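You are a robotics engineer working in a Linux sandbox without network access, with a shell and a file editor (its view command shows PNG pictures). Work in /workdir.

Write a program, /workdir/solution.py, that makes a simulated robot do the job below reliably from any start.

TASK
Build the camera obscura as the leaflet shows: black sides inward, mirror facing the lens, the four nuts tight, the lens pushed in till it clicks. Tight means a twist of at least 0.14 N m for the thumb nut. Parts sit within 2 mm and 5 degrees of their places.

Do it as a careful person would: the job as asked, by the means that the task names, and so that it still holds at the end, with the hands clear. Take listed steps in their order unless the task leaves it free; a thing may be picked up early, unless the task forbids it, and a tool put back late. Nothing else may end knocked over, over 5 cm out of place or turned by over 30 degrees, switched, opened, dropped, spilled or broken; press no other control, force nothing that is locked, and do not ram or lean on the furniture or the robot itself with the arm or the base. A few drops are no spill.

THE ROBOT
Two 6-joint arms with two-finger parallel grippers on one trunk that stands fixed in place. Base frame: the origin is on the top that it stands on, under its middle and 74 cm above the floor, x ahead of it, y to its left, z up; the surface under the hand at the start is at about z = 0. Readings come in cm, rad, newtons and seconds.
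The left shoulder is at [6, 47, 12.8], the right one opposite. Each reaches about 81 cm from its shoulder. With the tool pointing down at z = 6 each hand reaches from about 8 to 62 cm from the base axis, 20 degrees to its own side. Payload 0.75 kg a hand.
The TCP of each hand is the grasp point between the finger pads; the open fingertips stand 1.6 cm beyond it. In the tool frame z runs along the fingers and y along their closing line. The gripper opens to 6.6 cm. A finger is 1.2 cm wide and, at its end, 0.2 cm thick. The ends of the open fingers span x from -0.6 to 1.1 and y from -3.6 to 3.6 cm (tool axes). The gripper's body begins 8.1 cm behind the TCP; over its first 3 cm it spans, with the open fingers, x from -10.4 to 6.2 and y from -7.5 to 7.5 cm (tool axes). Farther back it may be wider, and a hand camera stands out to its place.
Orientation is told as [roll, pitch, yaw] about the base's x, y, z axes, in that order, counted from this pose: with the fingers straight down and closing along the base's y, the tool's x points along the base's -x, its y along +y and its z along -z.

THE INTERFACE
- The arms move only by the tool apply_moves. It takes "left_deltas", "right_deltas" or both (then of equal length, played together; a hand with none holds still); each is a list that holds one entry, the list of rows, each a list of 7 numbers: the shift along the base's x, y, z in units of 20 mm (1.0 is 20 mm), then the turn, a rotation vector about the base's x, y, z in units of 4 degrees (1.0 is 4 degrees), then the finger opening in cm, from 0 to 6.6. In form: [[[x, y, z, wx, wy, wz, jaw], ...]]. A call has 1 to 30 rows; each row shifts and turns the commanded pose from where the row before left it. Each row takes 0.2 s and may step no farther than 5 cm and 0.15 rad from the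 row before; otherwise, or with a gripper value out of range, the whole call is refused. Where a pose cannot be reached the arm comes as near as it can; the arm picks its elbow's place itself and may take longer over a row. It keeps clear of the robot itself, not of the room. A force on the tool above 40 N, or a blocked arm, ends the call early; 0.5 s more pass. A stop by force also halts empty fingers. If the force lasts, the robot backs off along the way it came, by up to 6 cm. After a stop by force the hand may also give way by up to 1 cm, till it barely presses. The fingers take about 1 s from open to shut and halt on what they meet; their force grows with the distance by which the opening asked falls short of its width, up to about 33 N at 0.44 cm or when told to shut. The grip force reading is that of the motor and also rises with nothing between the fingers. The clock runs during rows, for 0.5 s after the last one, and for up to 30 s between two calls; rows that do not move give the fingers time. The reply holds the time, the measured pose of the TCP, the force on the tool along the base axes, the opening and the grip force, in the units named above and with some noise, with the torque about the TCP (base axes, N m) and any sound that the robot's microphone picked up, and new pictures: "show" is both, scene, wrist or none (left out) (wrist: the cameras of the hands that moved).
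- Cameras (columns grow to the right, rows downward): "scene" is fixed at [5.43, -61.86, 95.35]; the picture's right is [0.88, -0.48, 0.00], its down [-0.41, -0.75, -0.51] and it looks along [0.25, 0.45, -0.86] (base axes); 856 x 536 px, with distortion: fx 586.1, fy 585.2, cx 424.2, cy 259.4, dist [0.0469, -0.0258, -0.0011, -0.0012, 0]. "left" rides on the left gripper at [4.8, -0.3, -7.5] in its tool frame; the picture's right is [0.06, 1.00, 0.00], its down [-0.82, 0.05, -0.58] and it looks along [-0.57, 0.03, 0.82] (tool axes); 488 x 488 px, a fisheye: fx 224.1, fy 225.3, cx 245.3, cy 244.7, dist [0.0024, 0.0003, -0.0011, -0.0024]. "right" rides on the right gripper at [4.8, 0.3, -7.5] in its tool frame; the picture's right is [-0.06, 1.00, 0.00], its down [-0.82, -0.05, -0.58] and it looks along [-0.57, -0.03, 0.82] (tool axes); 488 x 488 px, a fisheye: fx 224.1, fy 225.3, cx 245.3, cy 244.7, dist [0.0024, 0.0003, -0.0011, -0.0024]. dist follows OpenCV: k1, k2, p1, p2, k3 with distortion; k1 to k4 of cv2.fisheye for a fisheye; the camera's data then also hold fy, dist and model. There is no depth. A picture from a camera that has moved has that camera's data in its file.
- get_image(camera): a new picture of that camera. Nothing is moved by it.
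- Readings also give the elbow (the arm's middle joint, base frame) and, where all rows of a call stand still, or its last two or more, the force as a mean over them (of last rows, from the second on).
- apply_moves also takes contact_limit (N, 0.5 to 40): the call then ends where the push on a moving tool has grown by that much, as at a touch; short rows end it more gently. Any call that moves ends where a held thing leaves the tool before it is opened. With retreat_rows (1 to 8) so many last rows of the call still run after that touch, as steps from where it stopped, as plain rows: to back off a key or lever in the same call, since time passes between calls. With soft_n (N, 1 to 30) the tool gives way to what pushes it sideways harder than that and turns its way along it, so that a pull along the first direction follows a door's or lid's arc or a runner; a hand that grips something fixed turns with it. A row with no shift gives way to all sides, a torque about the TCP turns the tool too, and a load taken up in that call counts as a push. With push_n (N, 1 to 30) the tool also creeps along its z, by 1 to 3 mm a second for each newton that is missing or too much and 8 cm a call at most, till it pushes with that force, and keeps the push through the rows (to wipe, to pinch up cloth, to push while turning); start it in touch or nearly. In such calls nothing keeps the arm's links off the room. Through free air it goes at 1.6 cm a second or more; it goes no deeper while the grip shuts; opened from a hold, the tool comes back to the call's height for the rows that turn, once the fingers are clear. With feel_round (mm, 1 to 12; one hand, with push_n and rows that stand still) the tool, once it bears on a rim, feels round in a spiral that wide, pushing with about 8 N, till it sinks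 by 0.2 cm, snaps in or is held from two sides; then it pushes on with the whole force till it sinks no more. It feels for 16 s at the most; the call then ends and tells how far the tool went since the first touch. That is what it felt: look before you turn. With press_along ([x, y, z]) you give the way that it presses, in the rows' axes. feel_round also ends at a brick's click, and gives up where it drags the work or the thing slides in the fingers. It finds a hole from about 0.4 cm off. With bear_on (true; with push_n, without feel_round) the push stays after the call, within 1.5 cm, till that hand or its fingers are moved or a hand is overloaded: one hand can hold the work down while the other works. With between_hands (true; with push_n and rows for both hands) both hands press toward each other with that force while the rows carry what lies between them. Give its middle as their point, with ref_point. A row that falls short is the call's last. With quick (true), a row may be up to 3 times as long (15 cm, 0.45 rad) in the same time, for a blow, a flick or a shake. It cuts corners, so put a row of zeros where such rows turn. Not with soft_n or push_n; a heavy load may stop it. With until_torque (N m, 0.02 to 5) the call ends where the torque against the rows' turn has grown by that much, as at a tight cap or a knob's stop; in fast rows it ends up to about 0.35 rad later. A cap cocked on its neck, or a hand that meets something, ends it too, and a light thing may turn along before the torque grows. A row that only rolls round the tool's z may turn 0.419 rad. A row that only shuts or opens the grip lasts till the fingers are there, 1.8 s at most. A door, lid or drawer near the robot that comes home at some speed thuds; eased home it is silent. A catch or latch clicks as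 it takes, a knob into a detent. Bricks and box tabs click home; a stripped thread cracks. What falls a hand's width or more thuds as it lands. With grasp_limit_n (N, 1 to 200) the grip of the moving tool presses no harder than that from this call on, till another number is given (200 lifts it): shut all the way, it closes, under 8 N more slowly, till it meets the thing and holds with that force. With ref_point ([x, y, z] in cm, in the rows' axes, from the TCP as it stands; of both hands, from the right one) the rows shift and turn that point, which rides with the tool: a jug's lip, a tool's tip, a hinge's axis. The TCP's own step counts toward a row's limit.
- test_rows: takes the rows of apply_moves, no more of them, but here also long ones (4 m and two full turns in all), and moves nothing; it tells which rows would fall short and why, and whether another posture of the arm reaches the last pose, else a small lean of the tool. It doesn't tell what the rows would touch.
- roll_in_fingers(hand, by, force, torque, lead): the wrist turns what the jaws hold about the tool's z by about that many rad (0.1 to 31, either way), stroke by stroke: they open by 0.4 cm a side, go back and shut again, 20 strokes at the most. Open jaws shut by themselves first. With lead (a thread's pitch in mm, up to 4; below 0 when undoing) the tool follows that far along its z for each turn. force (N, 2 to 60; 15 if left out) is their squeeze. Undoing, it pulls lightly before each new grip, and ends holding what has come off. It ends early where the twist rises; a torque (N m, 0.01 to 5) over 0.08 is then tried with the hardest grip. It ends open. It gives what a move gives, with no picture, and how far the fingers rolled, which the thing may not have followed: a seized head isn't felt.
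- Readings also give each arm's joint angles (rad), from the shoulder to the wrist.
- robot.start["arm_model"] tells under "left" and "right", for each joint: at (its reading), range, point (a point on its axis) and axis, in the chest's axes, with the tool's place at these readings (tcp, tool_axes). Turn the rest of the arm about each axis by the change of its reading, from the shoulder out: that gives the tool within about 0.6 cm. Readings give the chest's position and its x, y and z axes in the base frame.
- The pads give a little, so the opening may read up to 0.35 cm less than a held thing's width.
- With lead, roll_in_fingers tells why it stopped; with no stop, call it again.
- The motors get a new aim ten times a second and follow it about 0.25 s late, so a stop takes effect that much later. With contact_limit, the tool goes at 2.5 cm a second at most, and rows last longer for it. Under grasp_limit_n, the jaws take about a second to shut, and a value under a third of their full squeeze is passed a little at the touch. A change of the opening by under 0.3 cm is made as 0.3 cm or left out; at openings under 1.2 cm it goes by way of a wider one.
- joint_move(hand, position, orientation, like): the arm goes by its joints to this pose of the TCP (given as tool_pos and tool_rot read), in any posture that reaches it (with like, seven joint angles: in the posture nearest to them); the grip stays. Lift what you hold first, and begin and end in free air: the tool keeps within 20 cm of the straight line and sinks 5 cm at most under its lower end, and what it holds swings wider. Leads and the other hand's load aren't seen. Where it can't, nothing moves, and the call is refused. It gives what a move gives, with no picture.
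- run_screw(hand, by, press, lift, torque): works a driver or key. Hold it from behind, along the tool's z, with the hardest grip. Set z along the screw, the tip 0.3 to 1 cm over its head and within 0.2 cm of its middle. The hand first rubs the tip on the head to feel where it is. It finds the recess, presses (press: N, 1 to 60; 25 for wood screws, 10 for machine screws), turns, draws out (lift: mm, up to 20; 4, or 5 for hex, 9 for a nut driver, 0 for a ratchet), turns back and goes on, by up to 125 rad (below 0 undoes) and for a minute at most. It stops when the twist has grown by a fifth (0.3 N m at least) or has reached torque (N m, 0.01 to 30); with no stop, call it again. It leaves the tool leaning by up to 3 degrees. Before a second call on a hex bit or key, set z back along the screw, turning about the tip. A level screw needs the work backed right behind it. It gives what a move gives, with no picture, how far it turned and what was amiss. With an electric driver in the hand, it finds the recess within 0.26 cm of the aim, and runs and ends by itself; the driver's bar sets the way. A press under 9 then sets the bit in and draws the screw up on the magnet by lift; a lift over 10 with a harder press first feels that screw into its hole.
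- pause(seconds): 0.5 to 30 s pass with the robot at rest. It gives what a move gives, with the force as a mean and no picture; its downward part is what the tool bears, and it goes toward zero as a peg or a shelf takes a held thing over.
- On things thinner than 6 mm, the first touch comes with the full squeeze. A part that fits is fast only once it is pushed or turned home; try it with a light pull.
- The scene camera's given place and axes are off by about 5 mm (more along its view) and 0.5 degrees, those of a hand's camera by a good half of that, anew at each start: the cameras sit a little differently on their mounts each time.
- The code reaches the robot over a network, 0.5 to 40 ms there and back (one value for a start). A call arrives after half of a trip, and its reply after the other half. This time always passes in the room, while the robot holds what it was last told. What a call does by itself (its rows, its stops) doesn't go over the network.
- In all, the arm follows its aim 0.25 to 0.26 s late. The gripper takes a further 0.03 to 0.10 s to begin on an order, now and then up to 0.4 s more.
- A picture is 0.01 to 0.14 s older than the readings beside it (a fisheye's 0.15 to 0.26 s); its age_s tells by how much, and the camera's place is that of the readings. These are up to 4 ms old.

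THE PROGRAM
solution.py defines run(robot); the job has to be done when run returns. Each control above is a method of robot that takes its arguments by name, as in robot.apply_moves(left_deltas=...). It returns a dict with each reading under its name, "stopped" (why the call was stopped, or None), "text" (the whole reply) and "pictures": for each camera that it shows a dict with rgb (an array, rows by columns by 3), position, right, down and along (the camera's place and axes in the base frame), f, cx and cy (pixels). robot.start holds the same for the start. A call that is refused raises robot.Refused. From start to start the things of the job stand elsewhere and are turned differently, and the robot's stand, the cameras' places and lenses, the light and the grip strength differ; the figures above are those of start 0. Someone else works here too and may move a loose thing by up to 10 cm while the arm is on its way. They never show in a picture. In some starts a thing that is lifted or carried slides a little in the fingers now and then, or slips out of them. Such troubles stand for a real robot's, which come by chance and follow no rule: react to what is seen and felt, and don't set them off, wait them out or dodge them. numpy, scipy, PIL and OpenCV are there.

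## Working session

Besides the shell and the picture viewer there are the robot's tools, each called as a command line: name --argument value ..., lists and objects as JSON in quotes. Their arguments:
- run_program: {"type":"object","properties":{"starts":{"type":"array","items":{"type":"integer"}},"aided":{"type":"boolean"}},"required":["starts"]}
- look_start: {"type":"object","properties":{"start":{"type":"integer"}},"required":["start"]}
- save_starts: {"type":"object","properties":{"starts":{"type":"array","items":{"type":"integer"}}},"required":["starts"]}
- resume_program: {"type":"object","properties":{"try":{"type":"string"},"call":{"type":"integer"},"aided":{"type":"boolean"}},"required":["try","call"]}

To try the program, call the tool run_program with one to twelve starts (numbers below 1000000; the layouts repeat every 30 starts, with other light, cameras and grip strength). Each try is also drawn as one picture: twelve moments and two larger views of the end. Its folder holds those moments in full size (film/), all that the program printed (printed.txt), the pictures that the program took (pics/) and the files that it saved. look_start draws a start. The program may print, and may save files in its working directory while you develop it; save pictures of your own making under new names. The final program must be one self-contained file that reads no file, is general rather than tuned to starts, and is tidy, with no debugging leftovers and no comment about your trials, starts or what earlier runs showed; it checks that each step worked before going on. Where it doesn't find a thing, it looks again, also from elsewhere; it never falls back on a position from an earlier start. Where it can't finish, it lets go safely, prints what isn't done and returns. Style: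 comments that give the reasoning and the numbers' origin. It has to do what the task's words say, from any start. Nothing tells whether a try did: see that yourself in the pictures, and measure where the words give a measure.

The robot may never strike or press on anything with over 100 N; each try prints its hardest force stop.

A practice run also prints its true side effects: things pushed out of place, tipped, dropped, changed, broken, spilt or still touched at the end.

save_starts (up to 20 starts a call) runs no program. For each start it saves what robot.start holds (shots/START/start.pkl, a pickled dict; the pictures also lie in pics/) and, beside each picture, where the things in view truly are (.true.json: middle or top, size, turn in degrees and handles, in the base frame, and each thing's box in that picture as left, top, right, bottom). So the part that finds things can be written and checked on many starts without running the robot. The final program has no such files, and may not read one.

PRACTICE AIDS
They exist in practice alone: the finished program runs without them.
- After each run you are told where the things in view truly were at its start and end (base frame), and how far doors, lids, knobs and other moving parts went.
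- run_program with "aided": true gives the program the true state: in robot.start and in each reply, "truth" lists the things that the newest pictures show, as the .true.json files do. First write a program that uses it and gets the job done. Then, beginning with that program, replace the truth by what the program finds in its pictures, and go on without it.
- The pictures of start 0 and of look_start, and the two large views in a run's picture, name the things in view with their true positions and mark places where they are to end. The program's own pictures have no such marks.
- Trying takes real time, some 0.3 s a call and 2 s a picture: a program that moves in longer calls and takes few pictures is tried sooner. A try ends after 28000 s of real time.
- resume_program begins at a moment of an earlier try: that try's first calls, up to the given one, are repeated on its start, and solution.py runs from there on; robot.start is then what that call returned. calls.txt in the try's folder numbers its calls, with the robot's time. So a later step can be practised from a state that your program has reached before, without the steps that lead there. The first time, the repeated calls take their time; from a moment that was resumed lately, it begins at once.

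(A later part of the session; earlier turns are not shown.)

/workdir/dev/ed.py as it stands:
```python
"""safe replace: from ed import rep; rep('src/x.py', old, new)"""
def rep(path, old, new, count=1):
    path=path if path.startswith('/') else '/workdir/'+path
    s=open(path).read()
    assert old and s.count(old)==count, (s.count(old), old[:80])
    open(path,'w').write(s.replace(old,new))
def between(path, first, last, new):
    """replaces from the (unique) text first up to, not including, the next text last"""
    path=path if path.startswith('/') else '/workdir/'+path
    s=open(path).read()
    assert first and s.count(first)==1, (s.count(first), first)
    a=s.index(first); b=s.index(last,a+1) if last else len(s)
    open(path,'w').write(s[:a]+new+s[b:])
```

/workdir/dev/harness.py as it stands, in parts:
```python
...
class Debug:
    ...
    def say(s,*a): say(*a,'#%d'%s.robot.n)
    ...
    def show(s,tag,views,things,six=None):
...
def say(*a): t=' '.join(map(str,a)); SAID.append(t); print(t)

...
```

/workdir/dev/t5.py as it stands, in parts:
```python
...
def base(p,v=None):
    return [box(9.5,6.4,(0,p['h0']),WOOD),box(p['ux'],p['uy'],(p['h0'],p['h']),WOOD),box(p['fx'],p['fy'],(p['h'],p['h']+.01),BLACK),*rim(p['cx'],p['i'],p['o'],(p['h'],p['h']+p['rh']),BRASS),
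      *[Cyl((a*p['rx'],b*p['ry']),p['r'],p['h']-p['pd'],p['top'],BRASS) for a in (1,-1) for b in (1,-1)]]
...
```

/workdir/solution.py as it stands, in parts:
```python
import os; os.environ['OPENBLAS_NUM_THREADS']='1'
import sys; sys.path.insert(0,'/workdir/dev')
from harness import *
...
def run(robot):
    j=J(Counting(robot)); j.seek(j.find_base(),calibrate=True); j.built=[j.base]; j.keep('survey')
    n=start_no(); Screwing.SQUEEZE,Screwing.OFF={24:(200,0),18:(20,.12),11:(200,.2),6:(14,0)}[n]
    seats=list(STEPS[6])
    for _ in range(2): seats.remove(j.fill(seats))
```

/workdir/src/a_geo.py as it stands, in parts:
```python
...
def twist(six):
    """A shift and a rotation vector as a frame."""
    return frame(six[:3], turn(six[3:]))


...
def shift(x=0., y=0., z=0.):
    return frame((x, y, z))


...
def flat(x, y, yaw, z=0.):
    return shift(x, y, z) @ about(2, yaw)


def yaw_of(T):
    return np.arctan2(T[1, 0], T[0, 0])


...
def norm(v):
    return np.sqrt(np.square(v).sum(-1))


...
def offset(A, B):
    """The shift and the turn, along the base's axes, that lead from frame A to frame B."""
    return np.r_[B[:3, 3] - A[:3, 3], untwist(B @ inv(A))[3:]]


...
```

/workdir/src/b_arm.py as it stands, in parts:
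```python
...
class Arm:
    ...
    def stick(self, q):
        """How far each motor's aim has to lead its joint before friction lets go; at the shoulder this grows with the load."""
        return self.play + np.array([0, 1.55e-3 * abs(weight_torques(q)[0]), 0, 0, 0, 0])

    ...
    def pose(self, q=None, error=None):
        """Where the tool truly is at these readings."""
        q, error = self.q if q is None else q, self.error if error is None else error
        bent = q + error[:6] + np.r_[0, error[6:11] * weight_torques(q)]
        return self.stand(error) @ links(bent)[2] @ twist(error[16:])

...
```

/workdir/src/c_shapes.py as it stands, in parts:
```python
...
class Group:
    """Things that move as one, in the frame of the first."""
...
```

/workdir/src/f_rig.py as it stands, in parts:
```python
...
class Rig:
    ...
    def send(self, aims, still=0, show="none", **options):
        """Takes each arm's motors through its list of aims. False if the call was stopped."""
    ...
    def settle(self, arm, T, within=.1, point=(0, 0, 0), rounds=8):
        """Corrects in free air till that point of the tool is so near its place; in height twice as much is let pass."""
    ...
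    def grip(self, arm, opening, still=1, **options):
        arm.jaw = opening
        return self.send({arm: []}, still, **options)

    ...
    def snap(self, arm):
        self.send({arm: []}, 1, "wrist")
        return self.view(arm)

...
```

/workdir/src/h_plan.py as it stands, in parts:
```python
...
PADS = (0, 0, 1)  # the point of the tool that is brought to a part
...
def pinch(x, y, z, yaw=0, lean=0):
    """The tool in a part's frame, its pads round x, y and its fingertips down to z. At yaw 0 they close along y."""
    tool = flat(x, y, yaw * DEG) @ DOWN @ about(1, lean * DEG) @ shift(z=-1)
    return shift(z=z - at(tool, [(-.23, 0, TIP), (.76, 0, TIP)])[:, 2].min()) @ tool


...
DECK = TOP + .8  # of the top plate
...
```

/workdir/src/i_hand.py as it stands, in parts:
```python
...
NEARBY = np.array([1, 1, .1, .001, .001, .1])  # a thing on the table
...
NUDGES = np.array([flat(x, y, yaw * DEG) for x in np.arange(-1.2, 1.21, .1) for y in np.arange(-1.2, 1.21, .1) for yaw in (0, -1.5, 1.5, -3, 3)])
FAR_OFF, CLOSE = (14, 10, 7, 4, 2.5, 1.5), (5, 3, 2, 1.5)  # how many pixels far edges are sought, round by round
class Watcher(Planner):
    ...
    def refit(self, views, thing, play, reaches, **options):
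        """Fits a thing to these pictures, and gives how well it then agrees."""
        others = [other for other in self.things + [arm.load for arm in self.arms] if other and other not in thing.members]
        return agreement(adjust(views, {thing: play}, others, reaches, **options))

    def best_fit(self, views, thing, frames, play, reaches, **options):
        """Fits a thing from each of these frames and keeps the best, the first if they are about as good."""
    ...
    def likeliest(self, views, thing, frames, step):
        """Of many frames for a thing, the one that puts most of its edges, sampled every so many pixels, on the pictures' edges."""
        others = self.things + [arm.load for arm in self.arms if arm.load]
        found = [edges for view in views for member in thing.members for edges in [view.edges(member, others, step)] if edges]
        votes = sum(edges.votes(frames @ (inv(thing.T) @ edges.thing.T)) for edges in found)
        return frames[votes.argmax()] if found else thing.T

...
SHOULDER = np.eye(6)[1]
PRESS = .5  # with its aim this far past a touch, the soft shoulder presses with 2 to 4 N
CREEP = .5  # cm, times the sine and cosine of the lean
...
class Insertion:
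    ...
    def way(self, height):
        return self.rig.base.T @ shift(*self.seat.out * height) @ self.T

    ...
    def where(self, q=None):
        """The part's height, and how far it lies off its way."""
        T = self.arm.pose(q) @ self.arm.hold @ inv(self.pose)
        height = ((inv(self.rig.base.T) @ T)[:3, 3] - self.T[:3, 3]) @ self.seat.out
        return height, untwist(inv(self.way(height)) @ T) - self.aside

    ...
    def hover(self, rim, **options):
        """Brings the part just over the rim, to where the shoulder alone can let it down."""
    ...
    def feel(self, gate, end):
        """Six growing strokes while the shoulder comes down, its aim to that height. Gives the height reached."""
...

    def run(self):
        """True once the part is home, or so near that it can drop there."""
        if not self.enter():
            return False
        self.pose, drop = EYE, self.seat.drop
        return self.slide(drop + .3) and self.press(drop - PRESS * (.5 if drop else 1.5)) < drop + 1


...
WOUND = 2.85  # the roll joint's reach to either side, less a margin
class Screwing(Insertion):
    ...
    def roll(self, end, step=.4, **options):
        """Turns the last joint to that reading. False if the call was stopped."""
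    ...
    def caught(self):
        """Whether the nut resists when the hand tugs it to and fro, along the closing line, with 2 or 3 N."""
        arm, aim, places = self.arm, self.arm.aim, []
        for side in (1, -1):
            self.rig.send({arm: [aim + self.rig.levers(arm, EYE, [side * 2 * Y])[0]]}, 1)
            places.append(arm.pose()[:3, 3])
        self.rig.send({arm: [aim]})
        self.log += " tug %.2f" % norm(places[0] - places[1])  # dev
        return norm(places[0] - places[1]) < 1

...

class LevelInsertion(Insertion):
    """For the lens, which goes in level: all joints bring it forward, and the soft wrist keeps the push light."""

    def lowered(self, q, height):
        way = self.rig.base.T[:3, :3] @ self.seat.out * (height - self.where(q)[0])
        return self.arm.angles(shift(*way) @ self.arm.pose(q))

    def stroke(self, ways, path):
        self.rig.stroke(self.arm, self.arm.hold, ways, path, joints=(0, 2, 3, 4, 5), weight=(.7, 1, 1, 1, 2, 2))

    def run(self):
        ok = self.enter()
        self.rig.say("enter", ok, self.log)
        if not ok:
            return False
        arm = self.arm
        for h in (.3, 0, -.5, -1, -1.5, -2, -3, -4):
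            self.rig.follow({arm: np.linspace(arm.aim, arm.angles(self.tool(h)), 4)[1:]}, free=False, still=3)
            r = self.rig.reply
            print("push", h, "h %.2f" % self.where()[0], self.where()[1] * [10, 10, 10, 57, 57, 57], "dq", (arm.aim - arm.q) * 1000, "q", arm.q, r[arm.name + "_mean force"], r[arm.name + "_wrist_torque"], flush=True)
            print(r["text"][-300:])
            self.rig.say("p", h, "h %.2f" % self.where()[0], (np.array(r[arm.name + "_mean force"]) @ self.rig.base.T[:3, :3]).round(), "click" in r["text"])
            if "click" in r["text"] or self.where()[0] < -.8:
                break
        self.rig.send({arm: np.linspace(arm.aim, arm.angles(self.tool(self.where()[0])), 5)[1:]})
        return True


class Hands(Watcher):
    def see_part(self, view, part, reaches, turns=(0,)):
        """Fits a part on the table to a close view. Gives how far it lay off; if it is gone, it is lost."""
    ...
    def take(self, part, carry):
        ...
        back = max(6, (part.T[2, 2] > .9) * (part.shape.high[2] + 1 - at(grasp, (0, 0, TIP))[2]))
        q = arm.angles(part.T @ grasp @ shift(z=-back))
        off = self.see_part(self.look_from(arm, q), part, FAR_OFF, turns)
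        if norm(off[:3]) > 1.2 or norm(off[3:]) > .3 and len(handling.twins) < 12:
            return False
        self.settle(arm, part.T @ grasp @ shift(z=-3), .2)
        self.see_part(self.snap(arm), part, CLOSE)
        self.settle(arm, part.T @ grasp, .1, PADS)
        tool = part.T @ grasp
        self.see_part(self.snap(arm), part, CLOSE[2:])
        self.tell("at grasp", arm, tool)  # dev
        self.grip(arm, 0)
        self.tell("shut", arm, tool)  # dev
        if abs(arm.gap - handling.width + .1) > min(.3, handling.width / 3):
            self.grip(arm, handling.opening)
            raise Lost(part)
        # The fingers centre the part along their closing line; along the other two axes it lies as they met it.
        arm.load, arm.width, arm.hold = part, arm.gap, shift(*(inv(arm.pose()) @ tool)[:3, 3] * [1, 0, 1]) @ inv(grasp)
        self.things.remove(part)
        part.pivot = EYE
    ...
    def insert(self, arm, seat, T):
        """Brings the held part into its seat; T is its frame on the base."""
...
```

run_program --starts '[24,18,11]' --aided true

```text
start 24: the program ran to its end; ended at 350 s after 124 calls; force stops 0; side effects: none; picture: runs/056_start24/film.png
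truly, at the start (base frame, cm): camera base middle [17.8, -8.7, 5.5], turned -102.0 degrees; mirror block middle [27.6, -45.2, 3.1], turned -94.0 degrees; grooved post middle [26.8, 5.2, 4.0], turned 148.0 degrees; grooved post middle [36.1, -16.0, 4.0], turned 80.0 degrees; grooved post middle [13.9, 19.2, 4.0], turned -11.0 degrees; grooved post middle [35.9, 9.7, 4.0], turned -45.0 degrees; side panel middle [7.9, 9.7, 4.6], turned -60.0 degrees; side panel middle [18.5, 13.3, 4.6], turned -90.0 degrees; end panel middle [26.6, 17.8, 4.6], turned -88.0 degrees; lens board middle [6.7, 29.8, 4.6], turned -56.0 degrees; top plate middle [21.8, -31.9, 1.4], turned -165.0 degrees; frosted screen middle [-4.3, -29.0, 0.7], turned -68.0 degrees; viewing hood middle [22.8, -59.9, 2.8], turned -81.0 degrees; thumb nut middle [37.3, -22.9, 0.6], turned 71.0 degrees; thumb nut middle [-1.7, -21.6, 0.6], turned 85.0 degrees; thumb nut middle [30.9, -19.6, 0.6], turned -100.0 degrees
truly, at the end (base frame, cm): camera base middle [19.0, -11.0, 5.5], turned -103.0 degrees; mirror block middle [27.6, -45.2, 3.1], turned -94.0 degrees; grooved post middle [26.8, 5.2, 4.0], turned 148.0 degrees; grooved post middle [36.1, -16.0, 4.0], turned 80.0 degrees; grooved post middle [13.9, 19.2, 4.0], turned -11.0 degrees; grooved post middle [35.9, 9.7, 4.0], turned -45.0 degrees; side panel middle [7.9, 9.7, 4.6], turned -60.0 degrees; side panel middle [18.5, 13.3, 4.6], turned -90.0 degrees; end panel middle [26.6, 17.8, 4.6], turned -88.0 degrees; lens board middle [6.7, 29.8, 4.6], turned -56.0 degrees; top plate middle [21.8, -31.9, 1.4], turned -165.0 degrees; frosted screen middle [-4.3, -29.0, 0.7], turned -68.0 degrees; viewing hood middle [22.8, -59.9, 2.8], turned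 -81.0 degrees; thumb nut middle [21.6, -19.0, 11.2], turned -87.0 degrees; thumb nut middle [-1.7, -21.6, 0.6], turned 85.0 degrees; thumb nut middle [30.9, -19.6, 0.6], turned -100.0 degrees
^^^^^^^^^^^^^^^^^^^^^^^^^^^^^^^^^^^^^^^^^
  File "/workdir/src/g_survey.py", line 79, in seek
    raise Trouble("not found: " + ", ".join(kind.name for kind in lacking))
f_rig.Trouble: not found: nut

nut r 1 False  0.58 tug 1.18 h 1.72 #63
nut r 2 False  1.12 1.04 tug 1.23 h 2.07 #79
nut r 1 False  0.70 0.51 tug 1.31 h 1.83 #95
LOST nut [ 21. -18.  12.] #107

start 18: the program ran to its end; ended at 395 s after 183 calls; force stops 0; side effects: none; picture: runs/056_start18/film.png
truly, at the start (base frame, cm): camera base middle [20.2, 9.3, 5.5], turned 1.0 degrees; mirror block middle [19.4, -30.7, 3.1], turned -88.0 degrees; grooved post middle [41.1, 26.8, 4.0], turned 87.0 degrees; grooved post middle [46.3, 30.2, 4.0], turned -71.0 degrees; grooved post middle [46.5, 44.5, 4.0], turned -107.0 degrees; grooved post middle [33.3, 31.2, 4.0], turned 92.0 degrees; side panel middle [21.8, 28.5, 4.6], turned -94.0 degrees; side panel middle [32.7, 20.5, 4.6], turned -88.0 degrees; end panel middle [28.3, 39.6, 4.6], turned -52.0 degrees; lens board middle [10.4, 32.5, 4.6], turned -120.0 degrees; top plate middle [26.2, -11.3, 1.4], turned 12.0 degrees; frosted screen middle [60.4, -32.4, 0.7], turned -169.0 degrees; viewing hood middle [44.1, -20.1, 2.8], turned 72.0 degrees; thumb nut middle [32.9, 50.7, 0.6], turned 65.0 degrees; thumb nut middle [38.9, 1.6, 0.6], turned -131.0 degrees; thumb nut middle [37.3, 10.8, 0.6], turned 77.0 degrees
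truly, at the end (base frame, cm): camera base middle [21.1, 10.6, 5.5], turned 2.0 degrees; mirror block middle [19.4, -30.7, 3.1], turned -88.0 degrees; grooved post middle [41.1, 26.8, 4.0], turned 87.0 degrees; grooved post middle [46.3, 30.2, 4.0], turned -71.0 degrees; grooved post middle [46.5, 44.5, 4.0], turned -107.0 degrees; grooved post middle [33.3, 31.2, 4.0], turned 92.0 degrees; side panel middle [21.8, 28.5, 4.6], turned -94.0 degrees; side panel middle [33.1, 20.4, 4.6], turned -84.0 degrees; end panel middle [28.3, 39.6, 4.6], turned -52.0 degrees; lens board middle [10.4, 32.5, 4.6], turned -120.0 degrees; top plate middle [26.2, -11.3, 1.4], turned 12.0 degrees; frosted screen middle [60.4, -32.4, 0.7], turned -169.0 degrees; viewing hood middle [44.1, -20.1, 2.8], turned 72.0 degrees; thumb nut middle [28.4, 6.5, 10.8], turned 175.0 degrees; thumb nut middle [38.9, 1.6, 0.6], turned -131.0 degrees; thumb nut middle [37.3, 10.8, 0.6], turned 77.0 degrees
strokes 5 [-0.08, -0.02, -0.03] h 0.60 #72
slip 0.03 0.026 #80
slip -0.01 0.000 #88
nut l 4 True  0.60 tug 0.40 h 0.78 #89
 ?0.86 [3 2 6] [0 1 0] -10.2 t0
LOST nut [33. 51.  4.] #105
strokes 5 [-0.16, -0.06, -0.03] h 1.03 #162
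slip 0.02 0.016 #170
slip 0.02 0.029 #178
nut l 3 True  0.87 0.79 tug 0.93 h 0.88 #179
 ?0.67 [2 0 4] [0 1 0] -0.0 t0

start 11: the program ran to its end; ended at 465 s after 177 calls; force stops 0; side effects: none; picture: runs/056_start11/film.png
truly, at the start (base frame, cm): camera base middle [25.6, 3.8, 5.5], turned -9.0 degrees; mirror block middle [18.1, -28.9, 3.1], turned -91.0 degrees; grooved post middle [47.3, 5.7, 4.0], turned -33.0 degrees; grooved post middle [47.2, 30.7, 4.0], turned -141.0 degrees; grooved post middle [8.3, 9.7, 4.0], turned 28.0 degrees; grooved post middle [11.2, 26.6, 4.0], turned -64.0 degrees; side panel middle [25.8, 25.3, 4.6], turned -97.0 degrees; side panel middle [35.2, 22.5, 4.6], turned -82.0 degrees; end panel middle [37.2, 37.5, 4.6], turned -81.0 degrees; lens board middle [20.4, 37.7, 4.6], turned -102.0 degrees; top plate middle [33.4, -25.9, 1.4], turned -177.0 degrees; frosted screen middle [44.7, -40.1, 0.7], turned 22.0 degrees; viewing hood middle [48.3, -7.8, 2.8], turned -98.0 degrees; thumb nut middle [44.9, -17.2, 0.6], turned -105.0 degrees; thumb nut middle [13.2, -15.7, 0.6], turned -120.0 degrees; thumb nut middle [24.2, -12.7, 0.6], turned -24.0 degrees
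truly, at the end (base frame, cm): camera base middle [22.7, 1.6, 5.5], turned -3.0 degrees; mirror block middle [18.1, -28.9, 3.1], turned -91.0 degrees; grooved post middle [47.3, 5.7, 4.0], turned -33.0 degrees; grooved post middle [47.2, 30.7, 4.0], turned -141.0 degrees; grooved post middle [8.3, 9.7, 4.0], turned 28.0 degrees; grooved post middle [11.2, 26.6, 4.0], turned -64.0 degrees; side panel middle [25.8, 25.3, 4.6], turned -97.0 degrees; side panel middle [35.2, 22.5, 4.6], turned -82.0 degrees; end panel middle [37.2, 37.5, 4.6], turned -81.0 degrees; lens board middle [20.4, 37.7, 4.6], turned -102.0 degrees; top plate middle [33.4, -25.9, 1.4], turned -177.0 degrees; frosted screen middle [44.7, -40.1, 0.7], turned 22.0 degrees; viewing hood middle [48.3, -7.8, 2.8], turned -98.0 degrees; thumb nut middle [44.9, -17.2, 0.6], turned -105.0 degrees; thumb nut middle [13.2, -15.7, 0.6], turned -120.0 degrees; thumb nut middle [15.2, -2.4, 11.0], turned -155.0 degrees
^^^^^^^^^^^^^^^^^^^^^^^^^^^^^^^^^^^^^^^^^
  File "/workdir/src/g_survey.py", line 79, in seek
    raise Trouble("not found: " + ", ".join(kind.name for kind in lacking))
f_rig.Trouble: not found: nut

strokes 13 [-0.12, 0.08, -0.01] h 0.57 #127
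slip 0.01 0.014 #135
slip 0.01 0.025 #143
nut r 2 True  0.82 0.76 tug 0.09 h 1.62 #144
 ?0.11 [0 0 2] [0 0 0] 0.2 t0
LOST nut [19. -0. 11.] #148
```

```bash
cd /workdir; for s in 24 18 11; do grep -h "roll\|stop\|in tool\| nut 0" runs/056_start$s/log.txt | sed 's/clock//; s/the commanded pose.*//; s/(the readings are.*stop)//; s/deg .*//; s/  */ /g' | cut -c1-150 | sed -n '4,$p' | awk '/in tool/{printf "%s ", $0; next} / nut 0/{printf "%s",$0; next} /roll -2.80/{printf "[h %s] ", $6; next} {print}' | head -14; echo; done
```

```text
 45 nut 0.44 0.43 mm [-0.2 -0.7 1. ]  roll 2.85 q5 2.823 h 0.38 off [ 0.6 -1.12] T [-0.35, 0.08, -0.03] gap 1.93 grip 30.5 z (11.2, -102.0, 0) 194.9 []
 roll -2.85 q5 -2.837 h 1.72 off [ 2.39 -5.86] T [-0.17, 0.04, 0.03] gap 1.93 grip 30.7 z (12.2, -137.0, 2) 202.6 []
 roll 2.85 q5 2.832 h 0.54 off [0.28 0.83] T [-0.31, 0.18, 0.01] gap 1.93 grip 31.0 z (11.2, -101.0, 0) 224.2 []
 roll -2.85 q5 -2.833 h 2.07 off [-3.71 1.14] T [-0.22, 0.04, 0.04] gap 1.93 grip 30.8 z (12.6, -136.0, 6) 232.0 []
 roll 2.85 q5 2.828 h 0.27 off [2.21 2.27] T [-0.31, 0.07, -0.01] gap 1.82 grip 31.0 z (11.2, -95.0, 0) 254.1 []
 roll -2.85 q5 -2.836 h 1.83 off [-0.64 2.01] T [-0.01, 0.02, -0.01] gap 1.65 grip 31.6 z (12.4, -133.0, 3) 261.8 []
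 roll 2.85 q5 2.832 h 0.78 off [8.12 4.91] T [-0.33, 0.27, 0.04] gap 1.29 grip 30.5 z (11.2, -82.0, 0) 283.8 []

 roll 2.85 q5 2.828 h 0.42 off [ 3.79 -0.19] T [0.2, 0.1, 0.07] gap 1.94 grip 33.2 z (0.6, 77.0, 0) 143.5 []
[h -0.04]  45 nut 0.71 mm [3.3 1.7 1.8]  nut in tool [ 0. -0.02 1.38]  roll 2.85 q5 2.825 h 0.35 off [1.25 3.4 ] T [0.19, 0.06, 0.03] gap 1.96 grip 20.0 z (0.6, 77.0, 0) 156.6 []
[h 0.34]  50 nut 0.80 mm [0.8 1.8 0.2]  nut in tool [ 0.08 -0.03 1.3 ]  roll 2.85 q5 2.830 h 0.22 off [0.61 3.58] T [0.22, 0.13, 0.02] gap 1.96 grip 17.2 z (0.6, 77.0, 0) 166.5 []
[h -0.52]  55 nut 0.68 mm [-1.6 2.2 -0.8]  nut in tool [ 0.21 -0.01 1.43]  roll 2.85 q5 2.825 h 0.16 off [0.55 6.63] T [0.17, 0.12, 0.03] gap 1.96 grip 19.0 z (0.6, 77.0, 0) 177.3 []
[h -0.42]  61 nut 0.65 mm [-0.6 4.9 -0.4]  nut in tool [ 0.11 -0.01 1.44]  roll 2.85 q5 2.830 h 0.24 off [2.88 3.59] T [0.24, 0.03, 0.01] gap 1.96 grip 18.6 z (0.6, 77.0, 0) 187.1 []
[h 0.21]  66 nut 0.77 mm [ 1.8 2.4 -0.7]  nut in tool [0.1 0.02 1.44]  roll 2.85 q5 2.833 h 0.27 off [1.56 1.23] T [0.21, 0.03, 0.01] gap 1.96 grip 17.2 z (0.6, 77.0, 0) 196.4 []
[h 0.31]  70 nut 0.80 mm [ 0. 0.4 -0.4]  nut in tool [ 0.02 -0.03 1.58]  roll 2.85 q5 2.817 h 0.60 off [ 5.75 -0.5 ] T [-0.08, -0.02, -0.03] gap 0.00 grip 0.2 z (0.6, 77.0, 0) 206.6 stopped in row 15 (left hand): the held 
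 roll 1.82 q5 1.797 h 0.77 off [8.41 4.86] T [-0.17, -0.09, -0.03] gap 3.12 grip 0.2 z (0.6, 77.0, 0) 208.8 []
 roll 1.84 q5 1.800 h 0.79 off [11.48 7.67] T [0.2, 0.08, 0.04] gap 0.00 grip 25.4 z (0.6, 77.0, 0) 211.6 []
 roll 1.86 q5 1.825 h 0.75 off [11.69 6.98] T [0.26, 0.03, 0.02] gap 0.00 grip 26.6 z (0.6, 77.0, 0) 212.8 []
 roll 1.88 q5 1.838 h 0.74 off [11.84 6.63] T [0.19, 0.13, 0.02] gap 0.00 grip 25.9 z (0.6, 77.0, 0) 213.9 []
 roll 1.90 q5 1.860 h 0.74 off [11.85 6.37] T [0.24, -0.05, -0.02] gap 0.00 grip 26.1 z (0.6, 77.0, 0) 215.0 []
 roll 2.40 q5 2.371 h 0.69 off [12.76 2.24] T [0.21, 0.0, 0.03] gap 0.00 grip 26.2 z (0.6, 77.0, 0) 218.1 []
 roll 1.38 q5 1.353 h 0.79 off [5.82 4.48] T [-0.17, 0.0, 0.04] gap 3.10 grip 0.1 z (0.6, 77.0, 0) 220.3 []

 28 nut 0.45 0.45 mm [-0.4 0.1 0.8]  roll 2.85 q5 2.829 h 0.59 off [-0.49 2.02] T [-0.12, 0.03, 0.0] gap 1.95 grip 25.3 z (11.2, -98.0, 0) 155.9 []
[h -0.51]  45 nut 0.80 mm [-0.2 0.1 1.8]  nut in tool [ 0.26 -0.01 1.26]  roll 2.85 q5 2.832 h 0.46 off [-6.58 1.13] T [-0.24, 0.2, 0.03] gap 1.95 grip 24.7 z (11.1, -57.0, 0) 170.1 []
[h -0.09]  51 nut 0.77 mm [-5. 1.2 0.2]  nut in tool [0.25 0.01 1.33]  roll 2.85 q5 2.826 h 0.58 off [-11.9 0.26] T [-0.18, 0.13, 0.05] gap 1.98 grip 25.1 z (11.1, 16.0, 0) 179.8 []
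[h 0.69]  56 nut 0.10 mm [ 1.2 2.7 -0.2]  nut in tool [0.13 0.23 1.42]  roll 2.85 q5 2.824 h -0.27 off [ 7.23 -2.04] T [-0.16, 0.13, -0.02] gap 0.00 grip 19.5 z (11.1, 56.0, 0) 191.1 []
[h -0.52]  63 nut 0.14 mm [ 1.9 -0.6 -0.1]  nut in tool [ 0.13 -0.14 1.37]  roll 2.85 q5 2.827 h -0.02 off [-3.02 3.64] T [-0.15, 0.1, -0.02] gap 0.00 grip 19.1 z (11.1, -35.0, 0) 202.6 []
[h -0.06]  70 nut 0.16 mm [ 2.2 -2.3 0.1]  nut in tool [0.24 0.04 1.42]  roll 2.85 q5 2.831 h -0.09 off [-2.3 2.74] T [-0.12, 0.13, -0.03] gap 0.00 grip 19.9 z (11.1, -57.0, 0) 213.3 []
[h 0.02]  76 nut 0.15 mm [ 1.3 -1.9 0.1]  nut in tool [ 0.13 -0.02 1.34]  roll 2.85 q5 2.828 h 0.59 off [-3.5 0.28] T [-0.14, 0.1, -0.01] gap 0.00 grip 19.5 z (11.0, -78.0, 0) 224.1 []
[h 0.60]  82 nut 0.15 mm [ 3.4 1.7 -0.3]  nut in tool [ 0.08 -0.03 1.42]  roll 2.85 q5 2.832 h 0.15 off [1.31 3.48] T [-0.14, 0.09, 0.0] gap 0.00 grip 19.3 z (11.0, -90.0, 0) 235.0 []
[h 0.17]  88 nut 0.08 mm [-2. -2.5 0.2]  nut in tool [0.12 0.07 1.39]  roll 2.85 q5 2.834 h 0.60 off [-4.47 0.63] T [-0.13, 0.07, -0.01] gap 0.00 grip 19.9 z (11.0, -90.0, 0) 245.0 []
[h 0.66]  93 nut 0.15 mm [ 2.8 1.7 -0.2]  nut in tool [ 0.31 -0. 1.37]  roll 2.85 q5 2.830 h -1.04 off [-0.21 1.38] T [-0.08, 0.08, -0.02] gap 0.00 grip 19.1 z (11.0, -94.0, 0) 255.1 []
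[h -1.02]  98 nut 0.08 mm [-1.5 2.5 -0.1]  nut in tool [ 0.16 -0.11 1.3 ]  roll 2.85 q5 2.835 h 0.05 off [-0.86 3.31] T [-0.12, 0.09, -0.01] gap 0.00 grip 19.6 z (11.0, -109.0, 0) 266.7 []
[h -0.02]  105 nut 0.11 mm [-1.9 -1.1 0.1]  nut in tool [ 0.29 -0.03 1.25]  roll 2.85 q5 2.833 h 0.11 off [-0.25 4.06] T [-0.07, 0.08, 0.0] gap 0.00 grip 19.5 z (11.0, -109.0, 0) 277.5 []
[h 0.08]  111 nut 0.07 mm [-0.3 -1.9 0.1]  nut in tool [0.13 0.02 1.36]  roll 2.85 q5 2.831 h -0.16 off [-0.78 0.63] T [-0.08, 0.08, -0.02] gap 0.00 grip 19.4 z (11.0, -109.0, 0) 288.2 []
[h -0.12]  117 nut 0.08 mm [-1.3 0.4 0.1]  nut in tool [ 0.25 -0.04 1.34]  roll 2.85 q5 2.833 h -0.19 off [-1.31 -0.75] T [-0.16, 0.08, -0.01] gap 0.00 grip 20.2 z (11.0, -121.0, 0) 299.7 []
```

```bash
cd /workdir
cat > /tmp/p1.py <<'E'
import sys; sys.path.insert(0,'/workdir/dev')
from ed import *
P='/workdir/src/i_hand.py'
rep(P,"[side * 2 * Y]","[side * Y]")
rep(P,"return norm(places[0] - places[1]) < 1","return norm(places[0] - places[1]) < .55")
between(P,'''    def run(self):
        arm, gate = self.arm, self.seat.gates[0]
        self.hover(gate.level)''','class LevelInsertion(','''    def regrip(self, nut, start, squeeze):
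        """Lets go, rolls back to that reading, centres the roll axis on the nut as the hand's camera shows it, and grips again."""
        arm, rig, before = self.arm, self.rig, nut.T
        rig.grip(arm, 3.2)
        self.roll(start, show="wrist")
        view = rig.view(arm)
        fit = rig.refit([view], nut, NEARBY * [1, 1, .5, 1, 1, .01], FAR_OFF)
        if fit < .45:
            fit = rig.best_fit([view], nut, [nut.T, rig.likeliest([view], nut, before @ NUDGES[::5], 5)], NEARBY * [1, 1, .5, 1, 1, .01], CLOSE)
        rig.show("nut %.2f" % fit, [view], [nut], offset(before, nut.T))  # dev
        Group(*rig.built).put(shift(*offset(before, nut.T)[:2]) @ rig.base.T)
        axis = flat(*nut.T[:2, 3], yaw_of(arm.pose()) + np.pi, DECK + .1) @ pinch(0, 0, .2)
        rig.settle(arm, axis @ twist(arm.error[16:] * [1, 1, 0, 1, 1, 0]), .08, PADS, 4)
        rig.send({arm: [arm.q]})
        print("   nut in tool", at(inv(arm.pose()), nut.T[:3, 3]), arm.error[16:18], "tips %.2f" % (at(arm.pose(), (0, 0, TIP))[2] - DECK))  # dev
        rig.grip(arm, 0, grasp_limit_n=squeeze)

    def run(self):
        arm, gate = self.arm, self.seat.gates[0]
        self.hover(gate.level)
        if self.feel(gate, gate.level - PRESS) > gate.level - .15:
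            self.feel(gate, gate.level - PRESS - .1)
        self.rig.send({arm: [arm.q + SHOULDER * arm.stick(arm.q)]})
        self.roll(WOUND, .3, show="scene")
        self.rig.send({arm: [arm.q]})
        if not self.caught():
            self.roll(-WOUND, .3)
            return False
        nut = arm.load
        nut.T, arm.width = self.way(.45), 0
        for k in range(8):
            self.regrip(nut, -WOUND + .05, self.SQUEEZE)
            self.roll(WOUND, show="scene")
            nut.T = self.way(max(0, .38 - .063 * k))
        for k in range(3):
            self.regrip(nut, 0, 200)
            if not self.roll(1.5, .05, until_torque=.2, show="scene"):
                break
        self.rig.say("strokes", k, self.rig.reply[arm.name + "_wrist_torque"], "h %.2f" % self.where()[0])
        self.regrip(nut, 0, 200)
        for _ in range(7):
            self.roll(arm.aim[5] + .025, .013, show="scene")
        self.rig.say("slip", self.rig.reply[arm.name + "_wrist_torque"][2], "%.3f" % (arm.aim[5] - arm.q[5]))
        self.rig.send({arm: [arm.q]})
        self.rig.grip(arm, 3.1, grasp_limit_n=200)
        return True


''')
rep(P,'''        tool = part.T @ grasp
        self.see_part(self.snap(arm), part, CLOSE[2:])
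''','''        tool = part.T @ grasp
        self.send({arm: [arm.q]}, 1, "wrist")  # aimed at where they are, the joints do not creep on while the fingers shut
        self.see_part(self.view(arm), part, CLOSE[2:])
''')
rep('solution.py',"{24:(200,0),18:(20,.12),11:(200,.2),6:(14,0)}","{24:(4,0),18:(2.5,0),11:(7,0)}")
E
python /tmp/p1.py; cd src; python -c "import j_job"
```

```text
(no output)
```

run_program --starts '[24,18,11]' --aided true

```text
start 24: the program ran to its end; ended at 510 s after 253 calls; force stops 0; side effects: none; picture: runs/057_start24/film.png
truly, at the start (base frame, cm): camera base middle [17.8, -8.7, 5.5], turned -102.0 degrees; mirror block middle [27.6, -45.2, 3.1], turned -94.0 degrees; grooved post middle [26.8, 5.2, 4.0], turned 148.0 degrees; grooved post middle [36.1, -16.0, 4.0], turned 80.0 degrees; grooved post middle [13.9, 19.2, 4.0], turned -11.0 degrees; grooved post middle [35.9, 9.7, 4.0], turned -45.0 degrees; side panel middle [7.9, 9.7, 4.6], turned -60.0 degrees; side panel middle [18.5, 13.3, 4.6], turned -90.0 degrees; end panel middle [26.6, 17.8, 4.6], turned -88.0 degrees; lens board middle [6.7, 29.8, 4.6], turned -56.0 degrees; top plate middle [21.8, -31.9, 1.4], turned -165.0 degrees; frosted screen middle [-4.3, -29.0, 0.7], turned -68.0 degrees; viewing hood middle [22.8, -59.9, 2.8], turned -81.0 degrees; thumb nut middle [37.3, -22.9, 0.6], turned 71.0 degrees; thumb nut middle [-1.7, -21.6, 0.6], turned 85.0 degrees; thumb nut middle [30.9, -19.6, 0.6], turned -100.0 degrees
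truly, at the end (base frame, cm): camera base middle [17.3, -9.8, 5.5], turned -104.0 degrees; mirror block middle [27.6, -45.2, 3.1], turned -94.0 degrees; grooved post middle [26.8, 5.2, 4.0], turned 148.0 degrees; grooved post middle [36.1, -16.0, 4.0], turned 80.0 degrees; grooved post middle [13.9, 19.2, 4.0], turned -11.0 degrees; grooved post middle [35.9, 9.7, 4.0], turned -45.0 degrees; side panel middle [7.9, 9.7, 4.6], turned -60.0 degrees; side panel middle [18.5, 13.3, 4.6], turned -90.0 degrees; end panel middle [26.6, 17.8, 4.6], turned -88.0 degrees; lens board middle [6.7, 29.8, 4.6], turned -56.0 degrees; top plate middle [21.8, -31.9, 1.4], turned -165.0 degrees; frosted screen middle [-4.3, -29.0, 0.7], turned -68.0 degrees; viewing hood middle [22.8, -59.9, 2.8], turned -81.0 degrees; thumb nut middle [3.1, -9.7, 0.6], turned 68.0 degrees; thumb nut middle [11.4, -15.8, 10.8], turned -125.0 degrees; thumb nut middle [19.8, -17.8, 10.8], turned -87.0 degrees
strokes 0 [0.05, 0.01, -0.09] h 0.39 #126
slip 0.22 0.010 #141
nut r 1 True  1.24 0.81 tug 0.33 h 0.42 #143
 ?0.50 [ 2 -1  4] [0 0 0] -0.0 t0
strokes 0 [0.17, -0.03, -0.15] h 0.09 #232
slip 0.08 -0.007 #247
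nut r 0 True  0.69 0.63 tug 0.15 h 0.25 #249
 ?0.34 [0 0 2] [0 0 0] -0.0 t0

start 18: the program ran to its end; ended at 454 s after 244 calls; force stops 0; side effects: none; picture: runs/057_start18/film.png
truly, at the start (base frame, cm): camera base middle [20.2, 9.3, 5.5], turned 1.0 degrees; mirror block middle [19.4, -30.7, 3.1], turned -88.0 degrees; grooved post middle [41.1, 26.8, 4.0], turned 87.0 degrees; grooved post middle [46.3, 30.2, 4.0], turned -71.0 degrees; grooved post middle [46.5, 44.5, 4.0], turned -107.0 degrees; grooved post middle [33.3, 31.2, 4.0], turned 92.0 degrees; side panel middle [21.8, 28.5, 4.6], turned -94.0 degrees; side panel middle [32.7, 20.5, 4.6], turned -88.0 degrees; end panel middle [28.3, 39.6, 4.6], turned -52.0 degrees; lens board middle [10.4, 32.5, 4.6], turned -120.0 degrees; top plate middle [26.2, -11.3, 1.4], turned 12.0 degrees; frosted screen middle [60.4, -32.4, 0.7], turned -169.0 degrees; viewing hood middle [44.1, -20.1, 2.8], turned 72.0 degrees; thumb nut middle [32.9, 50.7, 0.6], turned 65.0 degrees; thumb nut middle [38.9, 1.6, 0.6], turned -131.0 degrees; thumb nut middle [37.3, 10.8, 0.6], turned 77.0 degrees
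truly, at the end (base frame, cm): camera base middle [21.1, 9.8, 5.5], turned -5.0 degrees; mirror block middle [19.4, -30.7, 3.1], turned -88.0 degrees; grooved post middle [41.1, 26.8, 4.0], turned 87.0 degrees; grooved post middle [46.3, 30.2, 4.0], turned -71.0 degrees; grooved post middle [46.5, 44.5, 4.0], turned -107.0 degrees; grooved post middle [33.3, 31.2, 4.0], turned 92.0 degrees; side panel middle [21.8, 28.5, 4.6], turned -94.0 degrees; side panel middle [32.7, 20.5, 4.6], turned -88.0 degrees; end panel middle [28.3, 39.6, 4.6], turned -52.0 degrees; lens board middle [10.4, 32.5, 4.6], turned -120.0 degrees; top plate middle [26.2, -11.3, 1.4], turned 12.0 degrees; frosted screen middle [60.4, -32.4, 0.7], turned -169.0 degrees; viewing hood middle [44.1, -20.1, 2.8], turned 72.0 degrees; thumb nut middle [28.7, 13.4, 10.8], turned 162.0 degrees; thumb nut middle [38.9, 1.6, 0.6], turned -131.0 degrees; thumb nut middle [37.3, 10.8, 0.6], turned 77.0 degrees
strokes 0 [-0.12, -0.21, -0.14] h 0.30 #112
slip 0.13 0.008 #127
nut l 1 True  0.63 tug 0.11 h 0.44 #129
 ?0.58 [-1  2  4] [0 0 0] -0.0 t0
strokes 0 [-0.18, -0.09, 0.0] h 0.67 #223
slip 0.12 0.005 #238
nut l 1 True  0.82 0.79 tug 0.24 h 0.55 #240
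 ?0.73 [-1  1  4] [-1  0  0] -0.0 t0

start 11: the program crashed; ended at 447 s after 238 calls; force stops 1, the hardest at 48 N; side effects: none; picture: runs/057_start11/film.png
truly, at the start (base frame, cm): camera base middle [25.6, 3.8, 5.5], turned -9.0 degrees; mirror block middle [18.1, -28.9, 3.1], turned -91.0 degrees; grooved post middle [47.3, 5.7, 4.0], turned -33.0 degrees; grooved post middle [47.2, 30.7, 4.0], turned -141.0 degrees; grooved post middle [8.3, 9.7, 4.0], turned 28.0 degrees; grooved post middle [11.2, 26.6, 4.0], turned -64.0 degrees; side panel middle [25.8, 25.3, 4.6], turned -97.0 degrees; side panel middle [35.2, 22.5, 4.6], turned -82.0 degrees; end panel middle [37.2, 37.5, 4.6], turned -81.0 degrees; lens board middle [20.4, 37.7, 4.6], turned -102.0 degrees; top plate middle [33.4, -25.9, 1.4], turned -177.0 degrees; frosted screen middle [44.7, -40.1, 0.7], turned 22.0 degrees; viewing hood middle [48.3, -7.8, 2.8], turned -98.0 degrees; thumb nut middle [44.9, -17.2, 0.6], turned -105.0 degrees; thumb nut middle [13.2, -15.7, 0.6], turned -120.0 degrees; thumb nut middle [24.2, -12.7, 0.6], turned -24.0 degrees
truly, at the end (base frame, cm): camera base middle [26.2, 4.5, 5.5], turned -30.0 degrees; mirror block middle [18.1, -28.9, 3.1], turned -91.0 degrees; grooved post middle [47.3, 5.7, 4.0], turned -33.0 degrees; grooved post middle [47.2, 30.7, 4.0], turned -141.0 degrees; grooved post middle [8.3, 9.7, 4.0], turned 28.0 degrees; grooved post middle [11.2, 26.6, 4.0], turned -64.0 degrees; side panel middle [25.8, 25.3, 4.6], turned -97.0 degrees; side panel middle [35.2, 22.5, 4.6], turned -82.0 degrees; end panel middle [37.2, 37.5, 4.6], turned -81.0 degrees; lens board middle [20.4, 37.7, 4.6], turned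 -102.0 degrees; top plate middle [33.4, -25.9, 1.4], turned -177.0 degrees; frosted screen middle [44.7, -40.1, 0.7], turned 22.0 degrees; viewing hood middle [48.3, -7.8, 2.8], turned -98.0 degrees; thumb nut middle [44.9, -17.2, 0.6], turned -105.0 degrees; thumb nut middle [13.2, -15.7, 0.6], turned -120.0 degrees; thumb nut middle [17.7, 4.4, 10.8], turned -173.0 degrees
n call
           ~~~~~~~~~~~~^^
Refused: the rows must be a list of 1 to 30 entries

strokes 0 [0.03, 0.09, -0.12] h 0.49 #115
slip 0.24 0.007 #130
nut r 2 True  0.76 0.71 tug 0.14 h 0.70 #132
 ?0.52 [-1 -2  5] [0 0 0] -0.0 t0
Traceback (most recent call last):
  File "/workdir/dev/harness.py", line 72, in run
    try: f(robot)
         ~^^^^^^^
  File "solution.py", line 27, in run
    for _ in range(2): seats.remove(j.fill(seats))
                                    ~~~~~~^^^^^^^
  File "/workdir/src/j_job.py", line 171, in fill
    self.insert(arm, seat, T)
    ~~~~~~~~~~~^^^^^^^^^^^^^^
  File "/workdir/src/i_hand.py", line 421, in insert
    done = insertion.run()
  File "/workdir/src/i_hand.py", line 294, in run
    if not self.roll(1.5, .05, until_torque=.2, show="scene"):
           ~~~~~~~~~^^^^^^^^^^^^^^^^^^^^^^^^^^^^^^^^^^^^^^^^^
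  File "/workdir/src/i_hand.py", line 241, in roll
    reply = self.rig.call("apply_moves", **{arm.name + "_deltas": [[row] * count]}, quick=True, **options)
  File "/workdir/src/f_rig.py", line 75, in call
    self.reply = getattr(self.robot, control)(**arguments)
                 ~~~~~~~~~~~~~~~~~~~~~~~~~~~~^^^^^^^^^^^^^
  File "/workdir/dev/harness.py", line 11, in g
    r=f(**a); s.n+=1
Refused: the rows must be a list of 1 to 30 entries

During handling of the above exception, another exception occurred:

Traceback (most recent call last):
  File "/workdir/dev/harness.py", line 78, in run
    if job: save(job,'fail')
            ~~~~^^^^^^^^^^^^
  File "/workdir/dev/harness.py", line 16, in save
    pickle.dump((r.n,d),open(f'{name}.pkl','wb'))
                 ^^^
AttributeError: 'function' object has no attribute 'n'
```

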